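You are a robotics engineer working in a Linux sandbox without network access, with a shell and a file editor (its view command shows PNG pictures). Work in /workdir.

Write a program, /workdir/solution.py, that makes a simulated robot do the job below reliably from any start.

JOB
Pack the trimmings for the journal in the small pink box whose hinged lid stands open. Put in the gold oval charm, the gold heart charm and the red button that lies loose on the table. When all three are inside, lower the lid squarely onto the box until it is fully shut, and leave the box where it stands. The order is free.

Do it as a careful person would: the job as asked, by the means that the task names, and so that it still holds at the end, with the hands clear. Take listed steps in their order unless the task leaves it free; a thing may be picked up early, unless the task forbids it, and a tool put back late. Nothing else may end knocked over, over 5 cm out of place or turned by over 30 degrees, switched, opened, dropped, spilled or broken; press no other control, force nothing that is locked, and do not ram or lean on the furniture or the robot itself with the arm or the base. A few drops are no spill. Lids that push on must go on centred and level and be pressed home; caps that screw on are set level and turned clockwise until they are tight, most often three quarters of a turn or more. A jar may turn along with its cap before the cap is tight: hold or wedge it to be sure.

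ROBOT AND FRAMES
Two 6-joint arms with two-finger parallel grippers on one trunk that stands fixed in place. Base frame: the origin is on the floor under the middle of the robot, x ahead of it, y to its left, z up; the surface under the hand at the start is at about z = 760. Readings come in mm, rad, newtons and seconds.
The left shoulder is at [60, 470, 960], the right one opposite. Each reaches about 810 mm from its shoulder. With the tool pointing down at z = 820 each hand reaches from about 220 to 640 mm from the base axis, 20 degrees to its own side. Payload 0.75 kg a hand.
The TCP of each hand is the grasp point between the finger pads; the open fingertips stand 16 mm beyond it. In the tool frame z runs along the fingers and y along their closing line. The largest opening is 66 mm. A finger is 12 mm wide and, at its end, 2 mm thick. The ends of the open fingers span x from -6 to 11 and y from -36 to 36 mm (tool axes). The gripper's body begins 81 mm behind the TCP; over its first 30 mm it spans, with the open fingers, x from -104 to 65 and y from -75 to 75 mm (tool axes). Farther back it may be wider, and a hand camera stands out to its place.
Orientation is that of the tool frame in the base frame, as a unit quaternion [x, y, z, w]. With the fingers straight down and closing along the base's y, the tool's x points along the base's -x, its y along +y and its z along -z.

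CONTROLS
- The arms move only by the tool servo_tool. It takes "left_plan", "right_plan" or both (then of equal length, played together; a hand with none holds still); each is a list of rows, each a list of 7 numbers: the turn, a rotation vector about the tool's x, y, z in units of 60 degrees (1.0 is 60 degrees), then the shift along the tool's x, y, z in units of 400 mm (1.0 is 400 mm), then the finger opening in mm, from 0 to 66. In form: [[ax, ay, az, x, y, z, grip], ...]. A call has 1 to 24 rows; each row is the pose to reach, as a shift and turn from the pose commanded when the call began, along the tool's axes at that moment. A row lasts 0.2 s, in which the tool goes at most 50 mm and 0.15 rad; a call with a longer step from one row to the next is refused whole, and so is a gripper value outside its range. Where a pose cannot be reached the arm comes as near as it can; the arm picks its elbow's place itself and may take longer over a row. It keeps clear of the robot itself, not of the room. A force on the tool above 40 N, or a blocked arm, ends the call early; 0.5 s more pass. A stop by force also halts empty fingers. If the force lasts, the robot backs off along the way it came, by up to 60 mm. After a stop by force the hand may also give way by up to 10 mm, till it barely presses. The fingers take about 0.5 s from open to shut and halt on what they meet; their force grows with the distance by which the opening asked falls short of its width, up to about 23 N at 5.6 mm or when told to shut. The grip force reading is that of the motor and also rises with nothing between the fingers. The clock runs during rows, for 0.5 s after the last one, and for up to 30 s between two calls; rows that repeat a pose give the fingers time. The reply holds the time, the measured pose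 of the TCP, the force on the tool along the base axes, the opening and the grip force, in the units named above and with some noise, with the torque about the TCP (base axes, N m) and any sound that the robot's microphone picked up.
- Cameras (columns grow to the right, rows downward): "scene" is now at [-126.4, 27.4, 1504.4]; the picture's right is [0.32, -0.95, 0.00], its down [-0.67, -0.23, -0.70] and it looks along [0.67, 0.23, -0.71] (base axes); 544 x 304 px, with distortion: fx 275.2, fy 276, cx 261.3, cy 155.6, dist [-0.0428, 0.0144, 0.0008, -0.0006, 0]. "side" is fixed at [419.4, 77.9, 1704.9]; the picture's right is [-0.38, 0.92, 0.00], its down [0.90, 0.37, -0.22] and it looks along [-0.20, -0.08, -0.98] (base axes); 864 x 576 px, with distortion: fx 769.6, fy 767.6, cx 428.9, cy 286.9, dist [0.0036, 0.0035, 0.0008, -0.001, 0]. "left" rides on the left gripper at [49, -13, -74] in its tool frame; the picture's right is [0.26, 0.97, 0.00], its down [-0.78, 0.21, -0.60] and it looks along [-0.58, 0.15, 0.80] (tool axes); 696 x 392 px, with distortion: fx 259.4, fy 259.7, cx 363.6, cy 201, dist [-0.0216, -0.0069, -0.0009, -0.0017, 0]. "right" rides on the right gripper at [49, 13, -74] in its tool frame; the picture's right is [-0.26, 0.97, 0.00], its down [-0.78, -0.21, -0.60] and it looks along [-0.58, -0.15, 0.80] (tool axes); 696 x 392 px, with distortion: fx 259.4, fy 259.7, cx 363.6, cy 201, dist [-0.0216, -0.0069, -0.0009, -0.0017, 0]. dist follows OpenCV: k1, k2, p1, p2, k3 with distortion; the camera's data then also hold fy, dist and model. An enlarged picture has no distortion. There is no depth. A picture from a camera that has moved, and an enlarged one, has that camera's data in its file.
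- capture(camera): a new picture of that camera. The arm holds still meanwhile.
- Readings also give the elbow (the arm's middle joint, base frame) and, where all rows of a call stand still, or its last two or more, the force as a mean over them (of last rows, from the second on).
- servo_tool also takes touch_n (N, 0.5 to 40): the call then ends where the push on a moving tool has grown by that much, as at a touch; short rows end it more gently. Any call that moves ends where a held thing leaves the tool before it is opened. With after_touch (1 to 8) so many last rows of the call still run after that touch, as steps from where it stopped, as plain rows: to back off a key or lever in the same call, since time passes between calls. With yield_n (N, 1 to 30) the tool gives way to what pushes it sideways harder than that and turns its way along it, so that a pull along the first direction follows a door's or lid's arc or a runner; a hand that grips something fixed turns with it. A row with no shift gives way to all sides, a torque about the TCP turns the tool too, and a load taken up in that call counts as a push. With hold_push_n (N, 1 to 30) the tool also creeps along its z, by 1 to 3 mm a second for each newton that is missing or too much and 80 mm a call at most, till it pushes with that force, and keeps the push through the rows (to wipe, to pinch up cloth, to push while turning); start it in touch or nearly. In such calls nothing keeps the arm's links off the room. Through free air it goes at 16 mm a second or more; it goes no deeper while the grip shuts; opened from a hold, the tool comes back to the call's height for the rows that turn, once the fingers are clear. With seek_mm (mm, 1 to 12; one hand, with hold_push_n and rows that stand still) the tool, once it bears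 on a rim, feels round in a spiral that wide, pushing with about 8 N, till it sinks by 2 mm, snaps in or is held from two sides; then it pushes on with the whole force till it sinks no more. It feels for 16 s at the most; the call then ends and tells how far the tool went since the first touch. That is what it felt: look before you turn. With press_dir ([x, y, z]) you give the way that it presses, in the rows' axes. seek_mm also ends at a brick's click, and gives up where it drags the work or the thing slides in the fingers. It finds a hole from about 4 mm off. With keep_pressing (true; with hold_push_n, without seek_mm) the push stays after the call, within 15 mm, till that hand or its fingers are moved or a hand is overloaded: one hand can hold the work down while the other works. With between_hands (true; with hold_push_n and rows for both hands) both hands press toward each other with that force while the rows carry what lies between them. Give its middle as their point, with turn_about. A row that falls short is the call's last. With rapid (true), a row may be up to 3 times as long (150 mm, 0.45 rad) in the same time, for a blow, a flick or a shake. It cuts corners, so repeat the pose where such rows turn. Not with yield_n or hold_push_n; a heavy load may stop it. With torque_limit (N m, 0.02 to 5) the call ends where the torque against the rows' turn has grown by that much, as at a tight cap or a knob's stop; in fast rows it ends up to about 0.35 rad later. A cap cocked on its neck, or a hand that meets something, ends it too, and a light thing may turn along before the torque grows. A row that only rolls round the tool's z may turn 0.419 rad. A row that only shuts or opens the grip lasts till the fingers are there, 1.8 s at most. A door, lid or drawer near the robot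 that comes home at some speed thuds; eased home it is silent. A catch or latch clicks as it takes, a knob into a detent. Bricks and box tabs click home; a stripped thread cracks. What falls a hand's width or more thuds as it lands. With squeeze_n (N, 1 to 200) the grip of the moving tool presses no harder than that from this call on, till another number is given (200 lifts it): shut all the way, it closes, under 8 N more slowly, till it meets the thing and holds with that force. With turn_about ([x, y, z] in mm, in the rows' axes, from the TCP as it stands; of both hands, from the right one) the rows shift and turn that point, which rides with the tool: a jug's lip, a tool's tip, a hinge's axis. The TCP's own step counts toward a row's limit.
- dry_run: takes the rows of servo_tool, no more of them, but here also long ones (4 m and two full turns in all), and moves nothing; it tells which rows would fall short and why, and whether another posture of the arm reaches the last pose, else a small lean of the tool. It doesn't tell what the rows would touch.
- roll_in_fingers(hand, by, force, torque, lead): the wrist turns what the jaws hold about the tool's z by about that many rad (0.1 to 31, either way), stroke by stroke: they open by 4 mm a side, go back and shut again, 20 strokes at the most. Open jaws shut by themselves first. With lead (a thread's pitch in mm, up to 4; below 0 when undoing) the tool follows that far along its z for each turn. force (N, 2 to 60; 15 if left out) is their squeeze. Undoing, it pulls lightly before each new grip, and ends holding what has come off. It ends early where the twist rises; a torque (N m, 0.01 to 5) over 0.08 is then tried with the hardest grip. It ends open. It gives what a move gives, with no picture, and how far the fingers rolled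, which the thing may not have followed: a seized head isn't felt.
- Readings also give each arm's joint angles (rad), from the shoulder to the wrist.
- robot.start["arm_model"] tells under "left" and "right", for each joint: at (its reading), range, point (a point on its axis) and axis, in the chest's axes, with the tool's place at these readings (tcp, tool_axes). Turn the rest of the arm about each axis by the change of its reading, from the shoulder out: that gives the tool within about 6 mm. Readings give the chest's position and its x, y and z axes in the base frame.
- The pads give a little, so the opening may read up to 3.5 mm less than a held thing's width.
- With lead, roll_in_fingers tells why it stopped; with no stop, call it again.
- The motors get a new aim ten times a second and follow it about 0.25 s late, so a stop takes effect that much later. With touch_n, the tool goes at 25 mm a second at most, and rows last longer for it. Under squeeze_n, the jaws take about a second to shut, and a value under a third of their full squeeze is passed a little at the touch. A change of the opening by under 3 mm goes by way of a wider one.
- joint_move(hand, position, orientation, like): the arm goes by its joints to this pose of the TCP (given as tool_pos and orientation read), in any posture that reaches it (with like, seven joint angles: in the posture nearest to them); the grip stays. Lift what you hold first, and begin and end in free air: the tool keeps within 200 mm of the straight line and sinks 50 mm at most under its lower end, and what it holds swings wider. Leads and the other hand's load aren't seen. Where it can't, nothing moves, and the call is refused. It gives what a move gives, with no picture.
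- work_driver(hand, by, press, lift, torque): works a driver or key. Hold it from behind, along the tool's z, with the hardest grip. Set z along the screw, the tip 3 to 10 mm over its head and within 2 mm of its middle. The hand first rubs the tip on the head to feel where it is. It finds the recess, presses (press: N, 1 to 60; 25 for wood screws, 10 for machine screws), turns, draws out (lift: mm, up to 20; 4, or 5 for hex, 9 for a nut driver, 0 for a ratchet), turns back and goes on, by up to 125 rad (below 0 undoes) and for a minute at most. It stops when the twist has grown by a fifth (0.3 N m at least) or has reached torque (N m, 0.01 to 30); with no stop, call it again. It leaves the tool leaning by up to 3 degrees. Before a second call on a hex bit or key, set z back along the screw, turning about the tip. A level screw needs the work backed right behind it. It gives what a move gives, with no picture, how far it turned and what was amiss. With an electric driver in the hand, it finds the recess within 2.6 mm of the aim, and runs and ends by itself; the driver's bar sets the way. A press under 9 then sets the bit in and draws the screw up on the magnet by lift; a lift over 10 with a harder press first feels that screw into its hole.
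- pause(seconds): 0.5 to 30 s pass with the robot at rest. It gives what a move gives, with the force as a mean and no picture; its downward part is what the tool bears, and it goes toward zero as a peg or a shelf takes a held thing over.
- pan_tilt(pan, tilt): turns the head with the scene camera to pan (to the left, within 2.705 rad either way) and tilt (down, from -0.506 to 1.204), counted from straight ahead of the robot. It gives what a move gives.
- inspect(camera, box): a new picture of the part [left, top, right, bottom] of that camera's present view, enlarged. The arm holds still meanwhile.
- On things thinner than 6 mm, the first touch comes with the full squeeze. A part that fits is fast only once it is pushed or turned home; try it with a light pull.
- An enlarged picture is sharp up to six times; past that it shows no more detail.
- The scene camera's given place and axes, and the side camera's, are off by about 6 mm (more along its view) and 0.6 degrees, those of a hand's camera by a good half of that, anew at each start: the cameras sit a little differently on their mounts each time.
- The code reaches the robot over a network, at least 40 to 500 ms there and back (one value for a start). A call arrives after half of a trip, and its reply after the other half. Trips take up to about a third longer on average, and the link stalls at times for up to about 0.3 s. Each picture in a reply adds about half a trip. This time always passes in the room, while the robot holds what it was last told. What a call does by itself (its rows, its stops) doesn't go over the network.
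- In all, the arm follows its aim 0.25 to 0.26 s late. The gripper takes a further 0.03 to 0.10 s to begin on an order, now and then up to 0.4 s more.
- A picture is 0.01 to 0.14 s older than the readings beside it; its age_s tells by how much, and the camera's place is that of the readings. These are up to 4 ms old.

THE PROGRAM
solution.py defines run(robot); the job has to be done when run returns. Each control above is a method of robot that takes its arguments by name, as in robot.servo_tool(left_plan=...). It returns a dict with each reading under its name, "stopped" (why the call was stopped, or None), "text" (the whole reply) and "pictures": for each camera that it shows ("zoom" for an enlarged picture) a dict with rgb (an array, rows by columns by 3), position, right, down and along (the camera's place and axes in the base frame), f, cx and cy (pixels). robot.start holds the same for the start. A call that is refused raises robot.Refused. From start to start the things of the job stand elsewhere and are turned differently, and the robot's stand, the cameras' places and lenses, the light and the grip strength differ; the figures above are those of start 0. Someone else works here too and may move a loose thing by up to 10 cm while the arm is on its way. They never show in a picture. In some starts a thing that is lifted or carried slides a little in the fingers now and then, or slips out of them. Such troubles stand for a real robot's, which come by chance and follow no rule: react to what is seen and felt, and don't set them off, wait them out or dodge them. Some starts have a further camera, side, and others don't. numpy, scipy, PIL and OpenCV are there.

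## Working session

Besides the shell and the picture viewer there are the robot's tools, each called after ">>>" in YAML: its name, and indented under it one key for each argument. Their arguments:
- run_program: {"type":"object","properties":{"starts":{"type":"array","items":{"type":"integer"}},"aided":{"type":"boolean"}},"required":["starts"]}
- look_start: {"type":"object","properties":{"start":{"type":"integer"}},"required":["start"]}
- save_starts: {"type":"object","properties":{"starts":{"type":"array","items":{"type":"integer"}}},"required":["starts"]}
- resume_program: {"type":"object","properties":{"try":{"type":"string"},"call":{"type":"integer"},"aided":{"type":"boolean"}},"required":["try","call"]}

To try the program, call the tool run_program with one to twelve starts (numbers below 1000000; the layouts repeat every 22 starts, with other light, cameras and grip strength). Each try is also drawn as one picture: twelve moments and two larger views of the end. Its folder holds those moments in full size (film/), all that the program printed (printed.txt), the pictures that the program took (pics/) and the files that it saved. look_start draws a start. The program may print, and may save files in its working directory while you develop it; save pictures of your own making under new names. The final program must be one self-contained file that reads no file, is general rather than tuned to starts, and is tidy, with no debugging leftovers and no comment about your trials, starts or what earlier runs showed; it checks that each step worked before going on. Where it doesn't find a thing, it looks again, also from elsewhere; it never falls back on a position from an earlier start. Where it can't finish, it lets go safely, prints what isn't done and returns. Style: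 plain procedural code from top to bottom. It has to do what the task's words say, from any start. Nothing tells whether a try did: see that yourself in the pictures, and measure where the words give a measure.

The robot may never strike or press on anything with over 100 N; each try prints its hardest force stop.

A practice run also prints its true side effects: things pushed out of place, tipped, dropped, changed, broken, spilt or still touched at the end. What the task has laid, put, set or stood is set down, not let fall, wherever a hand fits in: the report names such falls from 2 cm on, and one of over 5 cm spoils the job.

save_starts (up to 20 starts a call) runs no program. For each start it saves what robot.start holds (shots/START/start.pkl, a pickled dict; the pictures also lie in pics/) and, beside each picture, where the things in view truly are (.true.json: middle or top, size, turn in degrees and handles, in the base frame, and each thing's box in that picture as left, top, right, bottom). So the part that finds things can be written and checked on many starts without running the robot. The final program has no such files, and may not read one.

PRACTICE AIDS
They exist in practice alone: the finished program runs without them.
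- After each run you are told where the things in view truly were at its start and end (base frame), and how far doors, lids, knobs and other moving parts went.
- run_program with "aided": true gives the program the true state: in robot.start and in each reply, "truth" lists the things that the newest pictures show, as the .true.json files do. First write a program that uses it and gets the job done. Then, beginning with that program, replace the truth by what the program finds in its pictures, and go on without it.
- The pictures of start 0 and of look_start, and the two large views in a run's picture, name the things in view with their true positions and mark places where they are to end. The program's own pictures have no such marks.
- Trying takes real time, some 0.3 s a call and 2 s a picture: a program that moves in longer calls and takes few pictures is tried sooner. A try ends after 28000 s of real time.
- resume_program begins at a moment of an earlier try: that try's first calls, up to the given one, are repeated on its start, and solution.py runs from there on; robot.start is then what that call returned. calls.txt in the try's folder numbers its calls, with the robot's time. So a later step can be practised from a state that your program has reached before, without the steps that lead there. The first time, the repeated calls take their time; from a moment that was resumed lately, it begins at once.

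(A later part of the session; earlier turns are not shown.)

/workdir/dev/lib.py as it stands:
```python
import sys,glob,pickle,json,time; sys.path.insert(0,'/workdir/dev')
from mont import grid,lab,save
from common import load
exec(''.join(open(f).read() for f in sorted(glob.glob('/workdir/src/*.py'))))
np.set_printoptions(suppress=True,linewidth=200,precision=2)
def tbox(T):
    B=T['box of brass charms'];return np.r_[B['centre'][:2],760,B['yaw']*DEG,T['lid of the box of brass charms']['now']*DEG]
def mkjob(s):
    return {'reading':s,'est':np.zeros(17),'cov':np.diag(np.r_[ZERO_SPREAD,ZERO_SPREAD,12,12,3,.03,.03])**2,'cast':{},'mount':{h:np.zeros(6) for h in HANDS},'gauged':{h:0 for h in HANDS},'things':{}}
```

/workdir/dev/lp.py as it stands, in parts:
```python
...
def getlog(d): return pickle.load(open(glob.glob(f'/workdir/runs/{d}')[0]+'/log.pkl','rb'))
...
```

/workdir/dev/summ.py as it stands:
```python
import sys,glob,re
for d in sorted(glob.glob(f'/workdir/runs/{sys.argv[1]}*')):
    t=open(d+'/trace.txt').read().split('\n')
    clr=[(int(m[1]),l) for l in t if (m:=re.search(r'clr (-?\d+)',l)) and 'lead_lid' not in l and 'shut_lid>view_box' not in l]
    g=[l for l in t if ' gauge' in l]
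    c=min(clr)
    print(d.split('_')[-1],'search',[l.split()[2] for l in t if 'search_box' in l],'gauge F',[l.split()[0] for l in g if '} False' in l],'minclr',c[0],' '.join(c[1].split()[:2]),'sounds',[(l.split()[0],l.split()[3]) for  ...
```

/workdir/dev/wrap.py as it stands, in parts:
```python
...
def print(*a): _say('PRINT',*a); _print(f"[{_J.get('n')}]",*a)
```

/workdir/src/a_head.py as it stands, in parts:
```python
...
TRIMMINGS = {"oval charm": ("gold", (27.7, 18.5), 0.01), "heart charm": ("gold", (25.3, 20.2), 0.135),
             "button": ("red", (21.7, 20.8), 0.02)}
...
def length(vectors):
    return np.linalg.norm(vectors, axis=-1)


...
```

>>> run_program:
  starts: [6,14,17,21]
  aided: true

```text
start 6: the program ran to its end; ended at 374 s after 232 calls; force stops 0; side effects: none; picture: runs/008_start6/film.png
truly, at the start (base frame, mm): oval charm middle [475.0, 146.0, 761.0], turned 84.0 degrees; box of brass charms middle [460.0, 5.0, 778.0], turned 81.0 degrees; heart charm middle [482.0, -187.0, 761.0], turned -149.0 degrees; button middle [465.0, -234.0, 762.0], turned 65.0 degrees; lid of the box of brass charms middle [401.0, 14.0, 842.0], turned to 105.0 degrees (shut 0.0, open 105.0); pink ledger card middle [666.0, 33.0, 763.0], turned -82.0 degrees; square acrylic block middle [602.0, -172.0, 770.0], turned -77.0 degrees; long lettering stamp middle [602.0, -172.0, 764.0], turned 103.0 degrees; scrap paper sheet middle [706.0, 72.0, 763.0], its own corners [[572.0, 219.0, 763.0], [615.0, -104.0, 763.0], [839.0, -74.0, 763.0], [796.0, 249.0, 763.0]], 100% lying open
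truly, at the end (base frame, mm): oval charm middle [454.0, -9.0, 765.0], turned 115.0 degrees; box of brass charms middle [457.0, 4.0, 778.0], turned 80.0 degrees; heart charm middle [455.0, 36.0, 765.0], turned 149.0 degrees; button middle [455.0, 35.0, 769.0], turned -51.0 degrees; lid of the box of brass charms middle [461.0, 4.0, 799.0], turned to -0.0 degrees (shut 0.0, open 105.0); white tag middle [590.0, -610.0, 760.0], turned -96.0 degrees; heat tool cord middle [512.0, -796.0, 765.0]
truly, parts that move: lid of the box of brass charms turns from 0 (shut) to 105 (open) degrees: 105 at the start, -0 to 105 on the way, -0 at the end; heat tool switch slides from 0 (shut) to 12 (open) mm: 0 at the start, 0 to 0 on the way, 0 at the end
[23] Setback: the oval charm is not where it was seen
[232] The trimmings are in the box and its lid is shut.

start 14: the program ran to its end; ended at 1124 s after 569 calls; force stops 0; side effects: none; picture: runs/008_start14/film.png
truly, at the start (base frame, mm): oval charm middle [350.0, 114.0, 761.0], turned 61.0 degrees; box of brass charms middle [363.0, 23.0, 778.0], turned 15.0 degrees; heart charm middle [394.0, -170.0, 761.0], turned -55.0 degrees; button middle [379.0, -53.0, 762.0], turned 53.0 degrees; lid of the box of brass charms middle [347.0, 81.0, 842.0], turned to 105.0 degrees (shut 0.0, open 105.0); square acrylic block middle [552.0, -171.0, 770.0], turned -77.0 degrees; long lettering stamp middle [552.0, -171.0, 764.0], turned 103.0 degrees; pink ledger card middle [615.0, 33.0, 763.0], turned -82.0 degrees; scrap paper sheet middle [655.0, 72.0, 763.0], its own corners [[522.0, 219.0, 763.0], [565.0, -104.0, 763.0], [789.0, -74.0, 763.0], [746.0, 249.0, 763.0]], 100% lying open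; ink pad lid middle [614.0, -278.0, 766.0], turned -4.0 degrees; black ink pad middle [659.0, -159.0, 771.0], turned -74.0 degrees
truly, at the end (base frame, mm): oval charm middle [371.0, 64.0, 761.0], turned -87.0 degrees; box of brass charms middle [430.0, 33.0, 778.0], turned 31.0 degrees; heart charm middle [444.0, 46.0, 765.0], turned -106.0 degrees; button middle [417.0, 38.0, 766.0], turned 121.0 degrees; lid of the box of brass charms middle [399.0, 84.0, 842.0], turned to 105.0 degrees (shut 0.0, open 105.0); white tag middle [540.0, -610.0, 760.0], turned -96.0 degrees; heat tool switch middle [660.0, -621.0, 820.0], slid to 0.0 (shut 0.0, open 12.0); ink pad lid middle [614.0, -278.0, 766.0], turned -4.0 degrees; heat tool cord middle [462.0, -796.0, 765.0]; heat tool middle [660.0, -608.0, 788.0], turned -90.0 degrees; kraft backing card middle [535.0, -750.0, 760.0], turned -86.0 degrees
truly, parts that move: lid of the box of brass charms turns from 0 (shut) to 105 (open) degrees: 105 at the start, 105 to 105 on the way, 105 at the end; heat tool switch slides from 0 (shut) to 12 (open) mm: 0 at the start, 0 to 0 on the way, 0 at the end
[33] Setback: the fingers missed the oval charm
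[53] Setback: the fingers missed the oval charm
[127] Setback: the fingers missed the oval charm
[243] Setback: there is no room to grasp the oval charm
[245] Setback: there is no room to grasp the oval charm
[254] Setback: there is no room to grasp the oval charm
[364] Setback: the oval charm is not to be seen
[479] Setback: there is no room to grasp the oval charm
[567] Setback: there is no room to grasp the oval charm
[569] Not done: the oval charm is not in the box, the lid is not shut

start 17: the program ran to its end; ended at 369 s after 236 calls; force stops 0; side effects: none; picture: runs/008_start17/film.png
truly, at the start (base frame, mm): oval charm middle [636.0, -534.0, 761.0], turned 173.0 degrees; box of brass charms middle [452.0, -600.0, 778.0], turned -155.0 degrees; heart charm middle [485.0, -774.0, 761.0], turned -175.0 degrees; button middle [436.0, -728.0, 762.0], turned -59.0 degrees; lid of the box of brass charms middle [477.0, -655.0, 842.0], turned to 105.0 degrees (shut 0.0, open 105.0)
truly, at the end (base frame, mm): oval charm middle [467.0, -603.0, 765.0], turned -158.0 degrees; box of brass charms middle [453.0, -601.0, 778.0], turned -155.0 degrees; heart charm middle [434.0, -623.0, 765.0], turned -29.0 degrees; button middle [468.0, -607.0, 769.0], turned 166.0 degrees; lid of the box of brass charms middle [452.0, -597.0, 799.0], turned to -0.0 degrees (shut 0.0, open 105.0)
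truly, parts that move: lid of the box of brass charms turns from 0 (shut) to 105 (open) degrees: 105 at the start, -0 to 105 on the way, -0 at the end
[38] Setback: the fingertips felt nothing under them
[236] The trimmings are in the box and its lid is shut.

start 21: the program ran to its end; ended at 592 s after 380 calls; force stops 0; side effects: none; picture: runs/008_start21/film.png
truly, at the start (base frame, mm): oval charm middle [354.0, 112.0, 761.0], turned 13.0 degrees; box of brass charms middle [454.0, 82.0, 778.0], turned 104.0 degrees; heart charm middle [399.0, -130.0, 761.0], turned 9.0 degrees; button middle [266.0, -104.0, 762.0], turned 54.0 degrees; lid of the box of brass charms middle [396.0, 68.0, 842.0], turned to 105.0 degrees (shut 0.0, open 105.0); square acrylic block middle [552.0, -222.0, 770.0], turned -77.0 degrees; long lettering stamp middle [552.0, -222.0, 764.0], turned 103.0 degrees; pink ledger card middle [615.0, -17.0, 763.0], turned -82.0 degrees; black ink pad middle [659.0, -209.0, 771.0], turned -74.0 degrees; scrap paper sheet middle [656.0, 22.0, 763.0], its own corners [[522.0, 169.0, 763.0], [565.0, -154.0, 763.0], [789.0, -124.0, 763.0], [746.0, 199.0, 763.0]], 100% lying open; ink pad lid middle [614.0, -328.0, 766.0], turned -4.0 degrees
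truly, at the end (base frame, mm): box of brass charms middle [453.0, 82.0, 778.0], turned 104.0 degrees; heart charm middle [453.0, 50.0, 765.0], turned 80.0 degrees; button middle [446.0, 85.0, 769.0], turned -74.0 degrees; lid of the box of brass charms middle [457.0, 83.0, 799.0], turned to -0.0 degrees (shut 0.0, open 105.0); white tag middle [540.0, -660.0, 760.0], turned -96.0 degrees; ink pad lid middle [614.0, -328.0, 766.0], turned -4.0 degrees; manila tag middle [535.0, 755.0, 760.0], turned -82.0 degrees; square acrylic block middle [552.0, -222.0, 770.0], turned -77.0 degrees; long lettering stamp middle [552.0, -222.0, 764.0], turned 103.0 degrees; heat tool switch middle [660.0, -671.0, 820.0], slid to 0.0 (shut 0.0, open 12.0)
truly, parts that move: lid of the box of brass charms turns from 0 (shut) to 105 (open) degrees: 105 at the start, -0 to 105 on the way, -0 at the end; heat tool switch slides from 0 (shut) to 12 (open) mm: 0 at the start, 0 to 0 on the way, 0 at the end
[33] Setback: the fingers missed the oval charm
[85] Setback: the fingers missed the heart charm
[175] Setback: the button is not where it was seen
[199] Setback: the button is not where it was seen
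[223] Setback: the button is not where it was seen
[357] Setback: the lid is not shut
[380] The trimmings are in the box and its lid is shut.
```

```bash
cd /workdir; python dev/summ.py 008
```

```text
start14 search ['0.93'] gauge F ['[45]', '[57]', '[131]', '[154]', '[158]', '[243]'] minclr 7 [48] pick_up>glide sounds [] lid ['104.6'] scan 89 highcarry 0
start17 search ['0.91'] gauge F [] minclr 10 [72] put_down sounds [('[227]', 'thud')] lid ['-0.1'] scan 15 highcarry 1
start21 search ['0.99'] gauge F [] minclr 13 [248] pick_up>glide sounds [('[350]', 'thud')] lid ['-2.1'] scan 23 highcarry 3
start6 search ['0.98'] gauge F [] minclr 8 [56] put_down>glide sounds [('[224]', 'thud')] lid ['-0.3'] scan 21 highcarry 0
```

```bash
cd /workdir/dev; cat > moves.py <<'E'
from lp import *
for d in sys.argv[1:]:
  L=getlog(d);last={};print(d)
  for n,(k,w,r,st) in enumerate(L):
    for t in r.get('truth') or []:
        if t['name'] in ['box of brass charms',*TRIMMINGS]:
            c=np.array(t['centre']);nm=t['name'][:4]
            if nm in last and length(c-last[nm])>1.5 and not('put_down' in w and nm!='box ' and c[2]>763) and 'pick_up>rise' not in w: print('  ',n,w,nm,last[nm],'->',c,t['yaw'],t['tilt'])
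            if nm not in last or length(c-last[nm])>1.5: last[nm]=c
E
python moves.py 008_start14 008_start21; cd ..; f(){ sed -n "/^\[$2\]/,/^\[$3\]/p" runs/$1/trace.txt | grep -v 'gauge' | sed 's/(array.*),)//; s/dq.*F \[/F [/; s/pick_up//' | cut -c1-140; }; f 008_start14 25 34;  f 008_start21 25 34; f 008_start21 78 86; f 008_start17 25 39; cd dev; python lp.py 008_start14 3 0.8 24-33 45-53 118-127
```

```text
008_start14
   33 pick_up>set_grip oval [350. 114. 761.] -> [342.  81. 761.] -14.0 0
   44 pick_up>glide box  [363.  23. 778.] -> [422.  39. 778.] 24.0 0
   53 pick_up>set_grip oval [342.  81. 761.] -> [341.  57. 761.] -35.0 0
   127 pick_up>set_grip oval [341.  57. 761.] -> [371.  64. 761.] -87.0 0
   127 pick_up>set_grip box  [422.  39. 778.] -> [430.  33. 778.] 31.0 0
   148 pick_up>set_grip hear [ 394. -170.  761.] -> [ 397. -167.  762.] -59.0 1
008_start21
   33 pick_up>set_grip oval [354. 112. 761.] -> [380. 131. 761.] -105.0 0
   85 pick_up>set_grip hear [ 399. -130.  761.] -> [ 426. -148.  761.] 30.0 0
   120 pick_up>set_grip hear [ 426. -148.  761.] -> [ 425. -147.  762.] 30.0 0
   129 put_down>set_grip hear [322.  -3. 765.] -> [322.  -3. 761.] 53.0 0
   154 pick_up>set_grip hear [322.  -3. 761.] -> [321.  -1. 762.] 56.0 1
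   174 pick_up>glide butt [ 266. -104.  762.] -> [244. -28. 762.] 59.0 0
   350 shut_lid>lead_lid_down butt [448.  85. 769.] -> [446.  85. 769.] -74.0 0
   351 shut_lid>lead_lid_down box  [454.  82. 778.] -> [452.  82. 778.] 104.0 0
   351 shut_lid>lead_lid_down hear [454.  51. 765.] -> [452.  51. 765.] 80.0 0
[25] >glide l 1 tip(box) [11.9 91.8  5.8] err [0.6 0.6 0.6] F [-7.7, 7.2, 5.8] g 46.1 clr 11 lid 105.0
[26] >touch_down l  tip(box) [11.9 91.8  5. ] F [-8.0, 8.0, 7.0] g 46.1 0.0
[27] >touch_down l  tip(box) [11.2 91.2  3.4] F [-7.7, 8.1, 7.5] g 45.8 0.2
[28] >touch_down l  tip(box) [11.4 90.6  3.3] F [-6.2, 6.6, 8.1] g 45.8 0.2
[29] >touch_down l  tip(box) [11.9 90.   3.3] F [-3.9, 5.8, 9.9] g 46.4 0.7
[30] >touch_down l  tip(box) [12.  90.1  3.2] F [-5.0, 5.4, 5.7] g 46.4 1.1
[31] >touch_down l  tip(box) [12.  90.   3.2] F [-3.8, 4.7, 4.3] g 46.4 0.9
[32]    seen left oval [355.6 124.8] [28.1 20. ] m0.6;
[33]  l (0,) tip(box) [12.3 90.   3.3] F [-1.5, 2.9, 4.0] g 0.0 18.0
[33] PRINT Setback: the fingers missed the oval charm
[34] get_clear l (19,) tip(box) [12.3 89.9  3.3] F [-2.3, 2.7, 3.6] g 19.1 0.1
[25] >glide l 1 tip(box) [51.3 88.8  6.2] err [ 0.6 -1.7  1. ] F [-7.1, 11.4, 4.7] g 46.9 clr 17 lid 105.0
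[26] >touch_down l  tip(box) [52.6 88.   4.6] F [-6.6, 10.6, 4.3] g 46.9 0.1
[27] >touch_down l  tip(box) [52.3 88.2  3.7] F [-5.2, 8.4, 5.8] g 46.9 0.0
[28] >touch_down l  tip(box) [52.  88.2  3.4] F [-5.5, 8.9, 8.0] g 47.4 0.8
[29] >touch_down l  tip(box) [51.9 88.1  3.4] F [-6.9, 11.4, 10.7] g 47.8 1.4
[30] >touch_down l  tip(box) [51.8 88.1  3.4] F [-3.9, 5.4, 6.9] g 47.9 1.7
[31] >touch_down l  tip(box) [52.  88.2  3.4] F [-5.1, 8.1, 3.4] g 47.4 0.6
[32]    seen left oval [358.5 119.2] [28.2 21.5] m2.1;
[33]  l (0,) tip(box) [51.7 87.9  3.5] F [-2.3, 2.1, 3.1] g 0.0 16.8
[33] PRINT Setback: the fingers missed the oval charm
[34] get_clear l (19,) tip(box) [51.8 87.7  3.7] F [-6.7, 11.7, 4.5] g 19.0 0.0
[78] >touch_down l  tip(box) [-191.9  102.9    3.9] F [-14.8, 26.8, 5.2] g 41.7 0.0
[79] >touch_down l  tip(box) [-192.1  102.8    3.9] F [-5.6, 9.8, 6.6] g 41.7 0.0
[80] >touch_down l  tip(box) [-192.2  102.7    3.9] F [-9.4, 17.7, 6.3] g 41.7 0.0
[81] >touch_down l  tip(box) [-192.4  102.6    3.9] F [-11.6, 20.1, 9.4] g 41.7 0.1
[82] >touch_down l  tip(box) [-192.6  102.6    4. ] F [-13.8, 26.2, 5.7] g 41.7 0.1
[83] >touch_down l  tip(box) [-192.7  101.9    3.9] F [-14.4, 26.2, 3.9] g 41.7 0.4
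[84]    seen left hear [ 406.9 -119.3] [25.4 20.1] m0.9;
[85]  l (0,) tip(box) [-192.8  101.9    3.8] F [-2.2, 2.5, 3.7] g 0.0 14.2
[85] PRINT Setback: the fingers missed the heart charm
[86] get_clear l (19,) tip(box) [-192.2  100.8    4. ] F [-2.8, 4.8, 4.4] g 18.5 0.0
[25]    seen right oval [ 637.3 -550.3] [28.5 18. ] m0.2;
[26] >glide r 1 tip(box) [-195.6   20.6    5.9] err [ 1.4 -1.9  2.4] F [11.2, -0.7, -2.8] g 38.9 clr 58 lid 105.0
[27] >touch_down r  tip(box) [-196.3   21.     6.1] F [17.6, -0.9, -2.1] g 38.9 0.1
[28] >touch_down r  tip(box) [-196.4   21.2    6.3] F [-1.0, -0.7, -2.2] g 38.9 0.1
[29] >touch_down r  tip(box) [-197.4   21.6    6.4] F [-3.3, -0.9, -2.5] g 38.9 0.0
[30] >touch_down r  tip(box) [-197.5   21.7    6.6] F [-4.9, 0.3, -1.0] g 38.9 0.0
[31] >touch_down r  tip(box) [-198.3   22.2    5.7] F [20.2, -0.4, -0.2] g 38.9 0.1
[32] >touch_down r  tip(box) [-198.4   22.3    4.6] F [18.7, -0.6, -1.5] g 38.9 0.0
[33] >touch_down r  tip(box) [-198.8   22.6    4.3] F [16.7, -1.6, 1.1] g 38.9 0.1
[34] >touch_down r  tip(box) [-198.1   22.     2.5] F [17.4, -2.1, 0.6] g 38.9 0.0
[35] >touch_down r  tip(box) [-198.    22.1    2.4] F [-10.8, 0.3, 0.3] g 38.9 0.1
[36] >touch_down r  tip(box) [-198.2   22.2    2.5] F [-11.3, 1.0, 2.1] g 38.9 0.1
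[37] >touch_down r  tip(box) [-198.4   22.4    2.6] F [-13.4, 1.3, 2.0] g 38.9 0.1
[38] >touch_down r  tip(box) [-199.3   22.8    2.9] F [-17.2, 1.2, 1.5] g 38.9 0.0
[38] PRINT Setback: the fingertips felt nothing under them
[39] get_clear>rise>glide r 10 tip(box) [-204.5   -4.3  135.3] err [ -2.1  -0.1 -14.7] F [-15.5, -0.4, -6.9] g 38.9 clr 141 lid 105.0
```

View /workdir/dev/m.png

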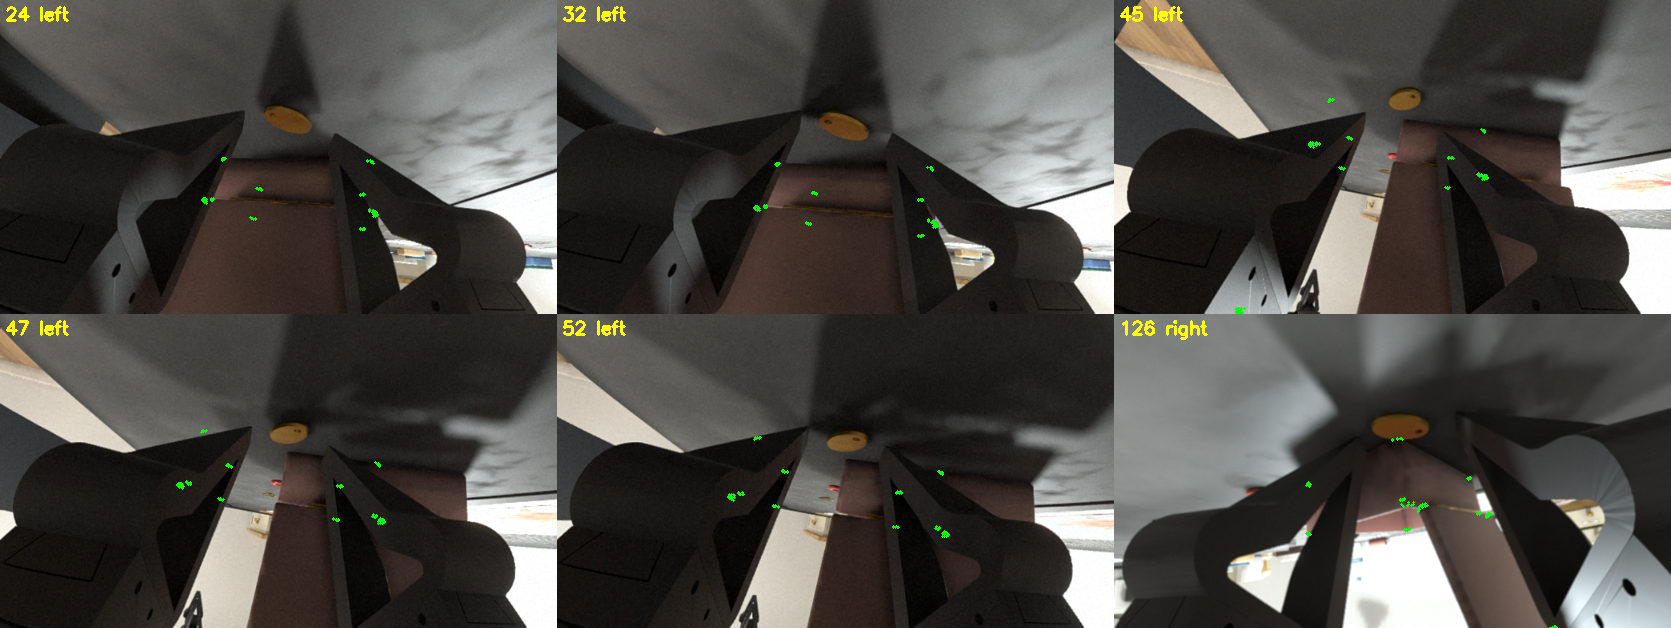

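```bash
cd /workdir && ls && wc -l src/* && cat src/a_head.py src/b_motion.py
```

```text
dev
pics
runs
shots
solution.py
src
start0
  202 src/a_head.py
  150 src/b_motion.py
  330 src/c_vision.py
  211 src/d_plan.py
  384 src/e_steps.py
 1277 total
"""Put the two gold charms and the red button into the pink box, then lower its lid.

The head camera finds the box. Its known shape then serves as a gauge: each hand picture of it
refines both its place and the zero errors of that arm's joints. Lengths are in mm, angles in rad.
A pose is a pair (TCP position, tool axes as columns). The box's own frame has its origin on the
table under its middle, x along the hinge, y toward the hinge and z up.
"""
from functools import cache
from itertools import product

import cv2
import numpy as np
from scipy.ndimage import map_coordinates
from scipy.spatial.transform import Rotation

DEG = np.pi / 180
UP = np.array([0.0, 0.0, 1.0])
TABLE = 760.0

# The arms. The left one mirrors the right one in its three rolling joints.
HANDS = ("left", "right")
OTHER = {"left": "right", "right": "left"}
MIRROR = {"left": -1, "right": 1}
SHOULDER = {"left": np.array([60.0, 470, 960]), "right": np.array([60.0, -470, 960])}
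UPPER_ARM, FOREARM, HAND_LENGTH, CRANK = 305.9, 300.0, 199.7, 0.1961
JOINT_LOW = np.array([-2.6, -1.2, 0.50, -1.9, 0.30, -2.9])
JOINT_HIGH = np.array([2.6, 1.16, 2.80, 1.9, 2.05, 2.9])
PLATFORM = np.array([[-400.0, -640, 700], [178, 640, 835]])

# The gripper, in the tool frame. A finger section is (z, x from, x to, y from, y to), with y
# counted outward from half the opening; the edges are those that the hand camera sees in outline.
TIP = np.array([3.0, 0, 16])
FINGER = np.array([(16, -2, 9, 0, 2), (-23, -16, 17, 3, 19), (-33, -20, 23, 4, 22), (-42, -24, 29, 4, 23),
                   (-50, -26, 31, 4, 23), (-62, -26, 30, 4, 23), (-78, -26, 30, 4, 23)], float)
FINGER_EDGES = [((14.9, 15.5, -15), (8.6, 2.05, 16), 14), ((8.6, 0, 16), (-1.1, 0, 16), 5),
                ((-1.1, 0, 16), (-19.6, 5.1, -35), 18)]
CAMERA = {"left": np.array([48.7, -12.9, -74.2]), "right": np.array([48.7, 12.9, -74.2])}
GRIPPER_BODY = [((-35, -76, -108), (36, 76, -75)), ((30, -28, -96), (68, 28, -70)),
                ((-116, -30, -145), (-30, 30, -102)), ((-34, -36, -240), (34, 36, -108))]

# The box and its lid (as it lies when shut), as lowest and highest corners in the box's frame.
BODY = np.array([[-60, -42.5, 0], [60, 42.5, 35.5]])
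LID = np.array([[-60, -50.5, 36.5], [60, 42.7, 41.5]])
HINGE = np.array([0, 44.5, 36])
WALL = 4.0
WALLS = np.array([[BODY[0], (-56, 42.5, 35.5)], [BODY[0], (60, -38.5, 35.5)],
                  [(56, -42.5, 0), BODY[1]], [(-60, 38.5, 0), BODY[1]]])
LID_LENGTH = 95.0
LID_OPEN, LID_FALLS, LID_SHUT = 105 * DEG, 58 * DEG, 2.5 * DEG

# The trimmings: colour, length and width of the ellipse that matches the outline, and the outline's waviness.
TRIMMINGS = {"oval charm": ("gold", (27.7, 18.5), 0.01), "heart charm": ("gold", (25.3, 20.2), 0.135),
             "button": ("red", (21.7, 20.8), 0.02)}
THICK = 3.0

# Heights over the table: for looking, for free travel, and for a carried thing, which stays low in case it slips.
LOOK_HEIGHT, SAFE_HEIGHT, OVER_RIM, OVER_TABLE = 165, 150, 44, 18

# Costs of plans: that of handing a thing on by way of the table, and that of a plan too tight to try.
RELAY_COST, TOO_TIGHT = 10, 45
MOST_SETBACKS = 9

# Places in the vector of estimates: joint zero errors, the box (x, y, z, yaw) and the lid's angle.
ZEROS = {"left": slice(0, 6), "right": slice(6, 12)}
BOX = slice(12, 17)
ZERO_SPREAD = np.array([0.8, 0.6, 0.8, 2.6, 1.6, 2.6]) * DEG


class Setback(Exception):
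    """A step did not work out; the caller looks again and retries."""


# ---------------------------------------------------------------- geometry

def turned(axes, angles):
    return Rotation.from_euler(axes, angles).as_matrix()


def spun(vector):
    return Rotation.from_rotvec(vector).as_matrix()


def length(vectors):
    return np.linalg.norm(vectors, axis=-1)


def lattice(*axes):
    return np.array(list(product(*axes)), float)


def ring(middle, radius, count=8):
    angles = np.arange(count) * 2 * np.pi / count
    return middle + radius * np.c_[np.cos(angles), np.sin(angles), np.zeros(count)]


def forward(hand, q):
    """The pose at these joint angles."""
    m = MIRROR[hand]
    upper, fore = turned("ZY", [[m * q[0], q[1] + CRANK], [m * q[0], q[1] + q[2]]])
    axes = fore @ turned("ZYZ", [m * q[3], q[4], m * q[5]])
    return SHOULDER[hand] + UPPER_ARM * upper[:, 2] + FOREARM * fore[:, 2] + HAND_LENGTH * axes[:, 2], axes


def inverse(hand, pose):
    """Joint angles for a pose or a stack of poses; out of reach, the elbow comes out straight."""
    at, axes = pose
    m = MIRROR[hand]
    x, y, z = (at - HAND_LENGTH * axes[..., 2] - SHOULDER[hand]).T
    heading = np.arctan2(y, x)
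    cosine = (x * x + y * y + z * z - UPPER_ARM ** 2 - FOREARM ** 2) / (2 * UPPER_ARM * FOREARM)
    bend = np.arccos(np.clip(cosine, -1, 1))
    lean = np.arctan2(np.hypot(x, y), z) - np.arctan2(FOREARM * np.sin(bend), UPPER_ARM + FOREARM * np.cos(bend))
    w = np.swapaxes(turned("ZY", np.stack([heading, lean + bend], -1)), -1, -2) @ axes
    return np.stack([m * heading, lean - CRANK, bend + CRANK, m * np.arctan2(w[..., 1, 2], w[..., 0, 2]),
                     np.arccos(np.clip(w[..., 2, 2], -1, 1)), m * np.arctan2(w[..., 2, 1], -w[..., 2, 0])], -1)


def in_range(q, slack=0.0):
    slack = slack * np.array([1, 0.3, 1, 1, 1, 1])
    return np.all((q > JOINT_LOW - slack) & (q < JOINT_HIGH + slack), axis=-1)


def tip_of(pose):
    return pose[0] + pose[1] @ TIP


def tip_at(point, axes):
    return point - axes @ TIP, axes


def backed(pose, rise):
    """The pose drawn back along the fingers till it is that much higher."""
    at, axes = pose
    return at + axes[..., 2] * rise / axes[..., 2:, 2], axes


def box_axes(box):
    c, s = np.cos(box[3]), np.sin(box[3])
    return np.array([[c, -s, 0], [s, c, 0], [0, 0, 1]])


def to_box(box, points):
    return (points - box[:3]) @ box_axes(box)


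def from_box(box, points):
    return points @ box_axes(box).T + box[:3]


def rebased(pose, old_box, new_box):
    """A pose that was planned for one place of the box, carried over to another."""
    return from_box(new_box, to_box(old_box, pose[0])), box_axes(new_box) @ box_axes(old_box).T @ pose[1]


def swung(points, angle):
    """Points in the box's frame, carried along with the lid as it opens by that angle."""
    c, s = np.cos(angle), np.sin(angle)
    return (points - HINGE) @ np.array([[1, 0, 0], [0, c, -s], [0, s, c]]) + HINGE


def over_floor(box, point):
    return bool(np.all(np.abs(to_box(box, point)[:2]) < BODY[1, :2] - WALL))


def gap_to(points, low, high):
    return length(np.maximum(np.maximum(low - points, points - high), 0))


@cache
def gripper_points(opening):
    """Points on the gripper's skin, in the tool frame."""
    points = []
    for z in np.arange(FINGER[0, 0], FINGER[-1, 0], -5):
        x0, x1, y0, y1 = [np.interp(-z, -FINGER[:, 0], FINGER[:, k]) for k in range(1, 5)]
        ys = np.array([y0, y1]) + opening / 2
        points.append(lattice(np.linspace(x0, x1, int((x1 - x0) / 10) + 2), np.r_[ys, -ys], [z]))
    for low, high in GRIPPER_BODY:
        block = lattice(*[np.linspace(a, b, int((b - a) / 14) + 2) for a, b in zip(low, high)])
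        points.append(block[np.any((block == low) | (block == high), axis=1)])
    return np.vstack(points)


def clearance(box, pose, skin, avoid=()):
    """The gripper's least distance from the box, the robot's platform, the desk's litter and places to avoid."""
    world = skin @ pose[1].T + pose[0]
    points = to_box(box, world)
    gaps = [gap_to(world, *PLATFORM) - 15, np.where(skin[:, 2] < -60, points[:, 2] - 20, np.inf),
            gap_to(swung(points, -box[4]), *LID)] + [gap_to(points, *wall) for wall in WALLS]
    for place in avoid:
        offset = world - place
        gaps.append(np.hypot(np.maximum(length(offset[:, :2]) - 11, 0), np.maximum(offset[:, 2], 0)))
    return float(np.min(np.min(gaps, axis=0) - 0.02 * (TIP[2] - skin[:, 2])))


def in_sight(box, eye, points):
    """Whether the lines from an eye to these points pass clear of the box's walls and lid."""
    clear = True
    for (low, high), angle in zip([LID, *WALLS], [box[4], 0, 0, 0, 0]):
        a, b = swung(to_box(box, eye), -angle), swung(to_box(box, points), -angle)
        t0, t1 = (low - a) / (b - a + 1e-9), (high - a) / (b - a + 1e-9)
        clear = clear & (np.minimum(t0, t1).max(axis=-1) > np.minimum(np.maximum(t0, t1).min(axis=-1), 1))
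    return clear
# ---------------------------------------------------------------- moving the arms

def read_pose(job, hand):
    reading = job["reading"]
    return np.array(reading[hand + "_tool_pos"], float), Rotation.from_quat(reading[hand + "_orientation"]).as_matrix()


def joints(job, hand):
    """The arm's joint angles, corrected for their zero errors."""
    return inverse(hand, read_pose(job, hand)) + job["est"][ZEROS[hand]]


def pose_now(job, hand):
    return forward(hand, joints(job, hand))


def height_of(job, pose):
    return tip_of(pose)[2] - job["est"][BOX][2]


def holds_thing(job, hand):
    return job["grip"][hand] == 0 and 10 < job["reading"][hand + "_grip_width"] < 32


def command(job, hand, aims, grips):
    """Send commanded poses and openings, cut into steps that a row may take."""
    steps, (at, axes) = [], job["aim"][hand]
    for (next_at, next_axes), grip in zip(aims, grips):
        turn = Rotation.from_matrix(axes.T @ next_axes).as_rotvec()
        count = int(max(length(next_at - at) / 48, length(turn) / 0.145)) + 1
        steps += [(at + (next_at - at) * t, axes @ spun(turn * t), grip) for t in np.arange(1, count + 1) / count]
        at, axes = next_at, next_axes
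    while steps:
        part, steps = steps[:20], steps[20:]
        at, axes = job["aim"][hand]
        rows = [np.r_[Rotation.from_matrix(axes.T @ a).as_rotvec() / (60 * DEG), (p - at) @ axes / 400, g].tolist()
                for p, a, g in part]
        reply = job["reading"] = job["robot"].servo_tool(**{hand + "_plan": rows})
        job["aim"][hand], job["grip"][hand] = part[-1][:2], part[-1][2]
        if reply["stopped"] or "out of reach" in reply["text"]:
            job["aim"][hand] = read_pose(job, hand)
            job["way"][hand] = np.zeros(6)
            raise Setback(f"the {hand} arm stopped short: {reply['stopped'] or 'out of reach'}")


def friction_lead(q, way):
    """How far each joint's command has to lead it, to keep it moving this way against friction and weight."""
    reach = (UPPER_ARM * np.sin(q[1] + CRANK) + FOREARM * np.sin(q[1] + q[2])) / 500 - 1
    sag = np.array([0, -13 - 36 * reach, 2 + 15 * reach, 0, -3, 0])
    friction = np.array([2.5, 19 + 8 * reach, 7, 2, 4, 3.5])
    return (sag + friction * way) / 1000


def follow(job, hand, poses, grips=None):
    """Lead the hand through these poses, one to a row, starting from where it has truly got to."""
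    zeros = job["est"][ZEROS[hand]]
    q, way = joints(job, hand), job["way"][hand]
    surplus = inverse(hand, job["aim"][hand]) + zeros - q - friction_lead(q, way)
    grips = list(np.broadcast_to(job["grip"][hand] if grips is None else grips, len(poses)))
    aims = []
    for pose in poses:
        goal = inverse(hand, pose)
        turns_back = (np.abs(goal - q) > 0.001) & (np.sign(goal - q) != way)
        way = np.where(turns_back, np.sign(goal - q), way)
        surplus = np.where(turns_back, 0, surplus)
        aims.append(forward(hand, goal - zeros + friction_lead(goal, way) + surplus))
        q = goal
    job["way"][hand] = way
    command(job, hand, aims + aims[-1:] * 2, grips + grips[-1:] * 2)


def straight(start, goal, step):
    turn = Rotation.from_matrix(start[1].T @ goal[1]).as_rotvec()
    count = int(max(length(goal[0] - start[0]), 200 * length(turn)) / step) + 1
    return [(start[0] + (goal[0] - start[0]) * t, start[1] @ spun(turn * t)) for t in np.arange(1, count + 1) / count]


def sweep(hand, start, goal):
    """Poses evenly spaced in the joints, lifted where the fingertips would sag on the way."""
    q0, q1 = inverse(hand, start), inverse(hand, goal)
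    count = int(np.max(np.abs(q1 - q0) / [0.06, 0.07, 0.1, 0.12, 0.1, 0.12])) + 1
    poses = []
    for t in np.arange(1, count + 1) / count:
        pose = forward(hand, q0 + (q1 - q0) * t)
        sag = (1 - t) * tip_of(start)[2] + t * tip_of(goal)[2] - tip_of(pose)[2]
        poses.append(backed(pose, max(sag, 0)))
    return poses


def glide(job, hand, goal, step=12, grip=None):
    follow(job, hand, straight(pose_now(job, hand), goal, step), grip)


def set_grip(job, hand, opening):
    command(job, hand, [job["aim"][hand]] * 3, [opening] * 3)


def rise(job, hand, height):
    """Draw the hand back along its fingers till their tips are that high over the table, or as high as it reaches."""
    start = pose_now(job, hand)
    goals = [backed(start, by) for by in np.arange(height - height_of(job, start), 0, -10)]
    goal = next((pose for pose in goals if in_range(inverse(hand, pose), 0.12)), start)
    for _ in range(2):
        if pose_now(job, hand)[0][2] < goal[0][2] - 5:
            glide(job, hand, goal, 15)


def travel(job, hand, goal, grip=None):
    """Go to a pose in free air, crossing at the least height that clears the box."""
    skin = gripper_points(max(job["reading"][hand + "_grip_width"], grip or 0))
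    start = pose_now(job, hand)
    for height in range(SAFE_HEIGHT, 260, 15):
        ends = [backed(pose, max(height - height_of(job, pose), 0)) for pose in (start, goal)]
        if all(clearance(job["est"][BOX], pose, skin) > 14 for pose in [ends[0]] + sweep(hand, *ends)):
            rise(job, hand, height)
            follow(job, hand, sweep(hand, pose_now(job, hand), ends[1]), grip)
            if height > height_of(job, goal) + 1:
                glide(job, hand, goal, 15)
            return
    raise Setback(f"the {hand} hand has no clear way")


def park(job, hand, outward=55 * DEG):
    """Fold the arm up to its own side of the box, clear of the other arm and of the head camera's view."""
    dx, dy = (job["est"][BOX][:3] - SHOULDER[hand])[:2]
    waist = np.clip(MIRROR[hand] * np.arctan2(dy, dx) - outward, -1.7, 0)
    q = np.array([waist, -0.3, 1.95, 0, np.pi - 1.65, 0])
    if np.max(np.abs(joints(job, hand) - q)) > 0.2:
        rise(job, hand, 170)
        follow(job, hand, sweep(hand, pose_now(job, hand), forward(hand, q)))


def nudge(job, hand, shift):
    at, axes = job["aim"][hand]
    command(job, hand, [(at + shift, axes)] * 2, [job["grip"][hand]] * 2)


def touch_down(job, hand):
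    """Sink in small steps till the hand no longer follows and the force rises, then ease off to a light touch."""
    for _ in range(12):
        before = read_pose(job, hand)[0]
        nudge(job, hand, -1.5 * UP)
        if (before - read_pose(job, hand)[0])[2] < 0.8 and job["reading"][hand + "_force"][2] > 8.5:
            break
    else:
        raise Setback("the fingertips felt nothing under them")
    for _ in range(3):
        press = job["reading"][hand + "_force"][2]
        if press > 5:
            nudge(job, hand, (press - 1) / 3 * UP)
```

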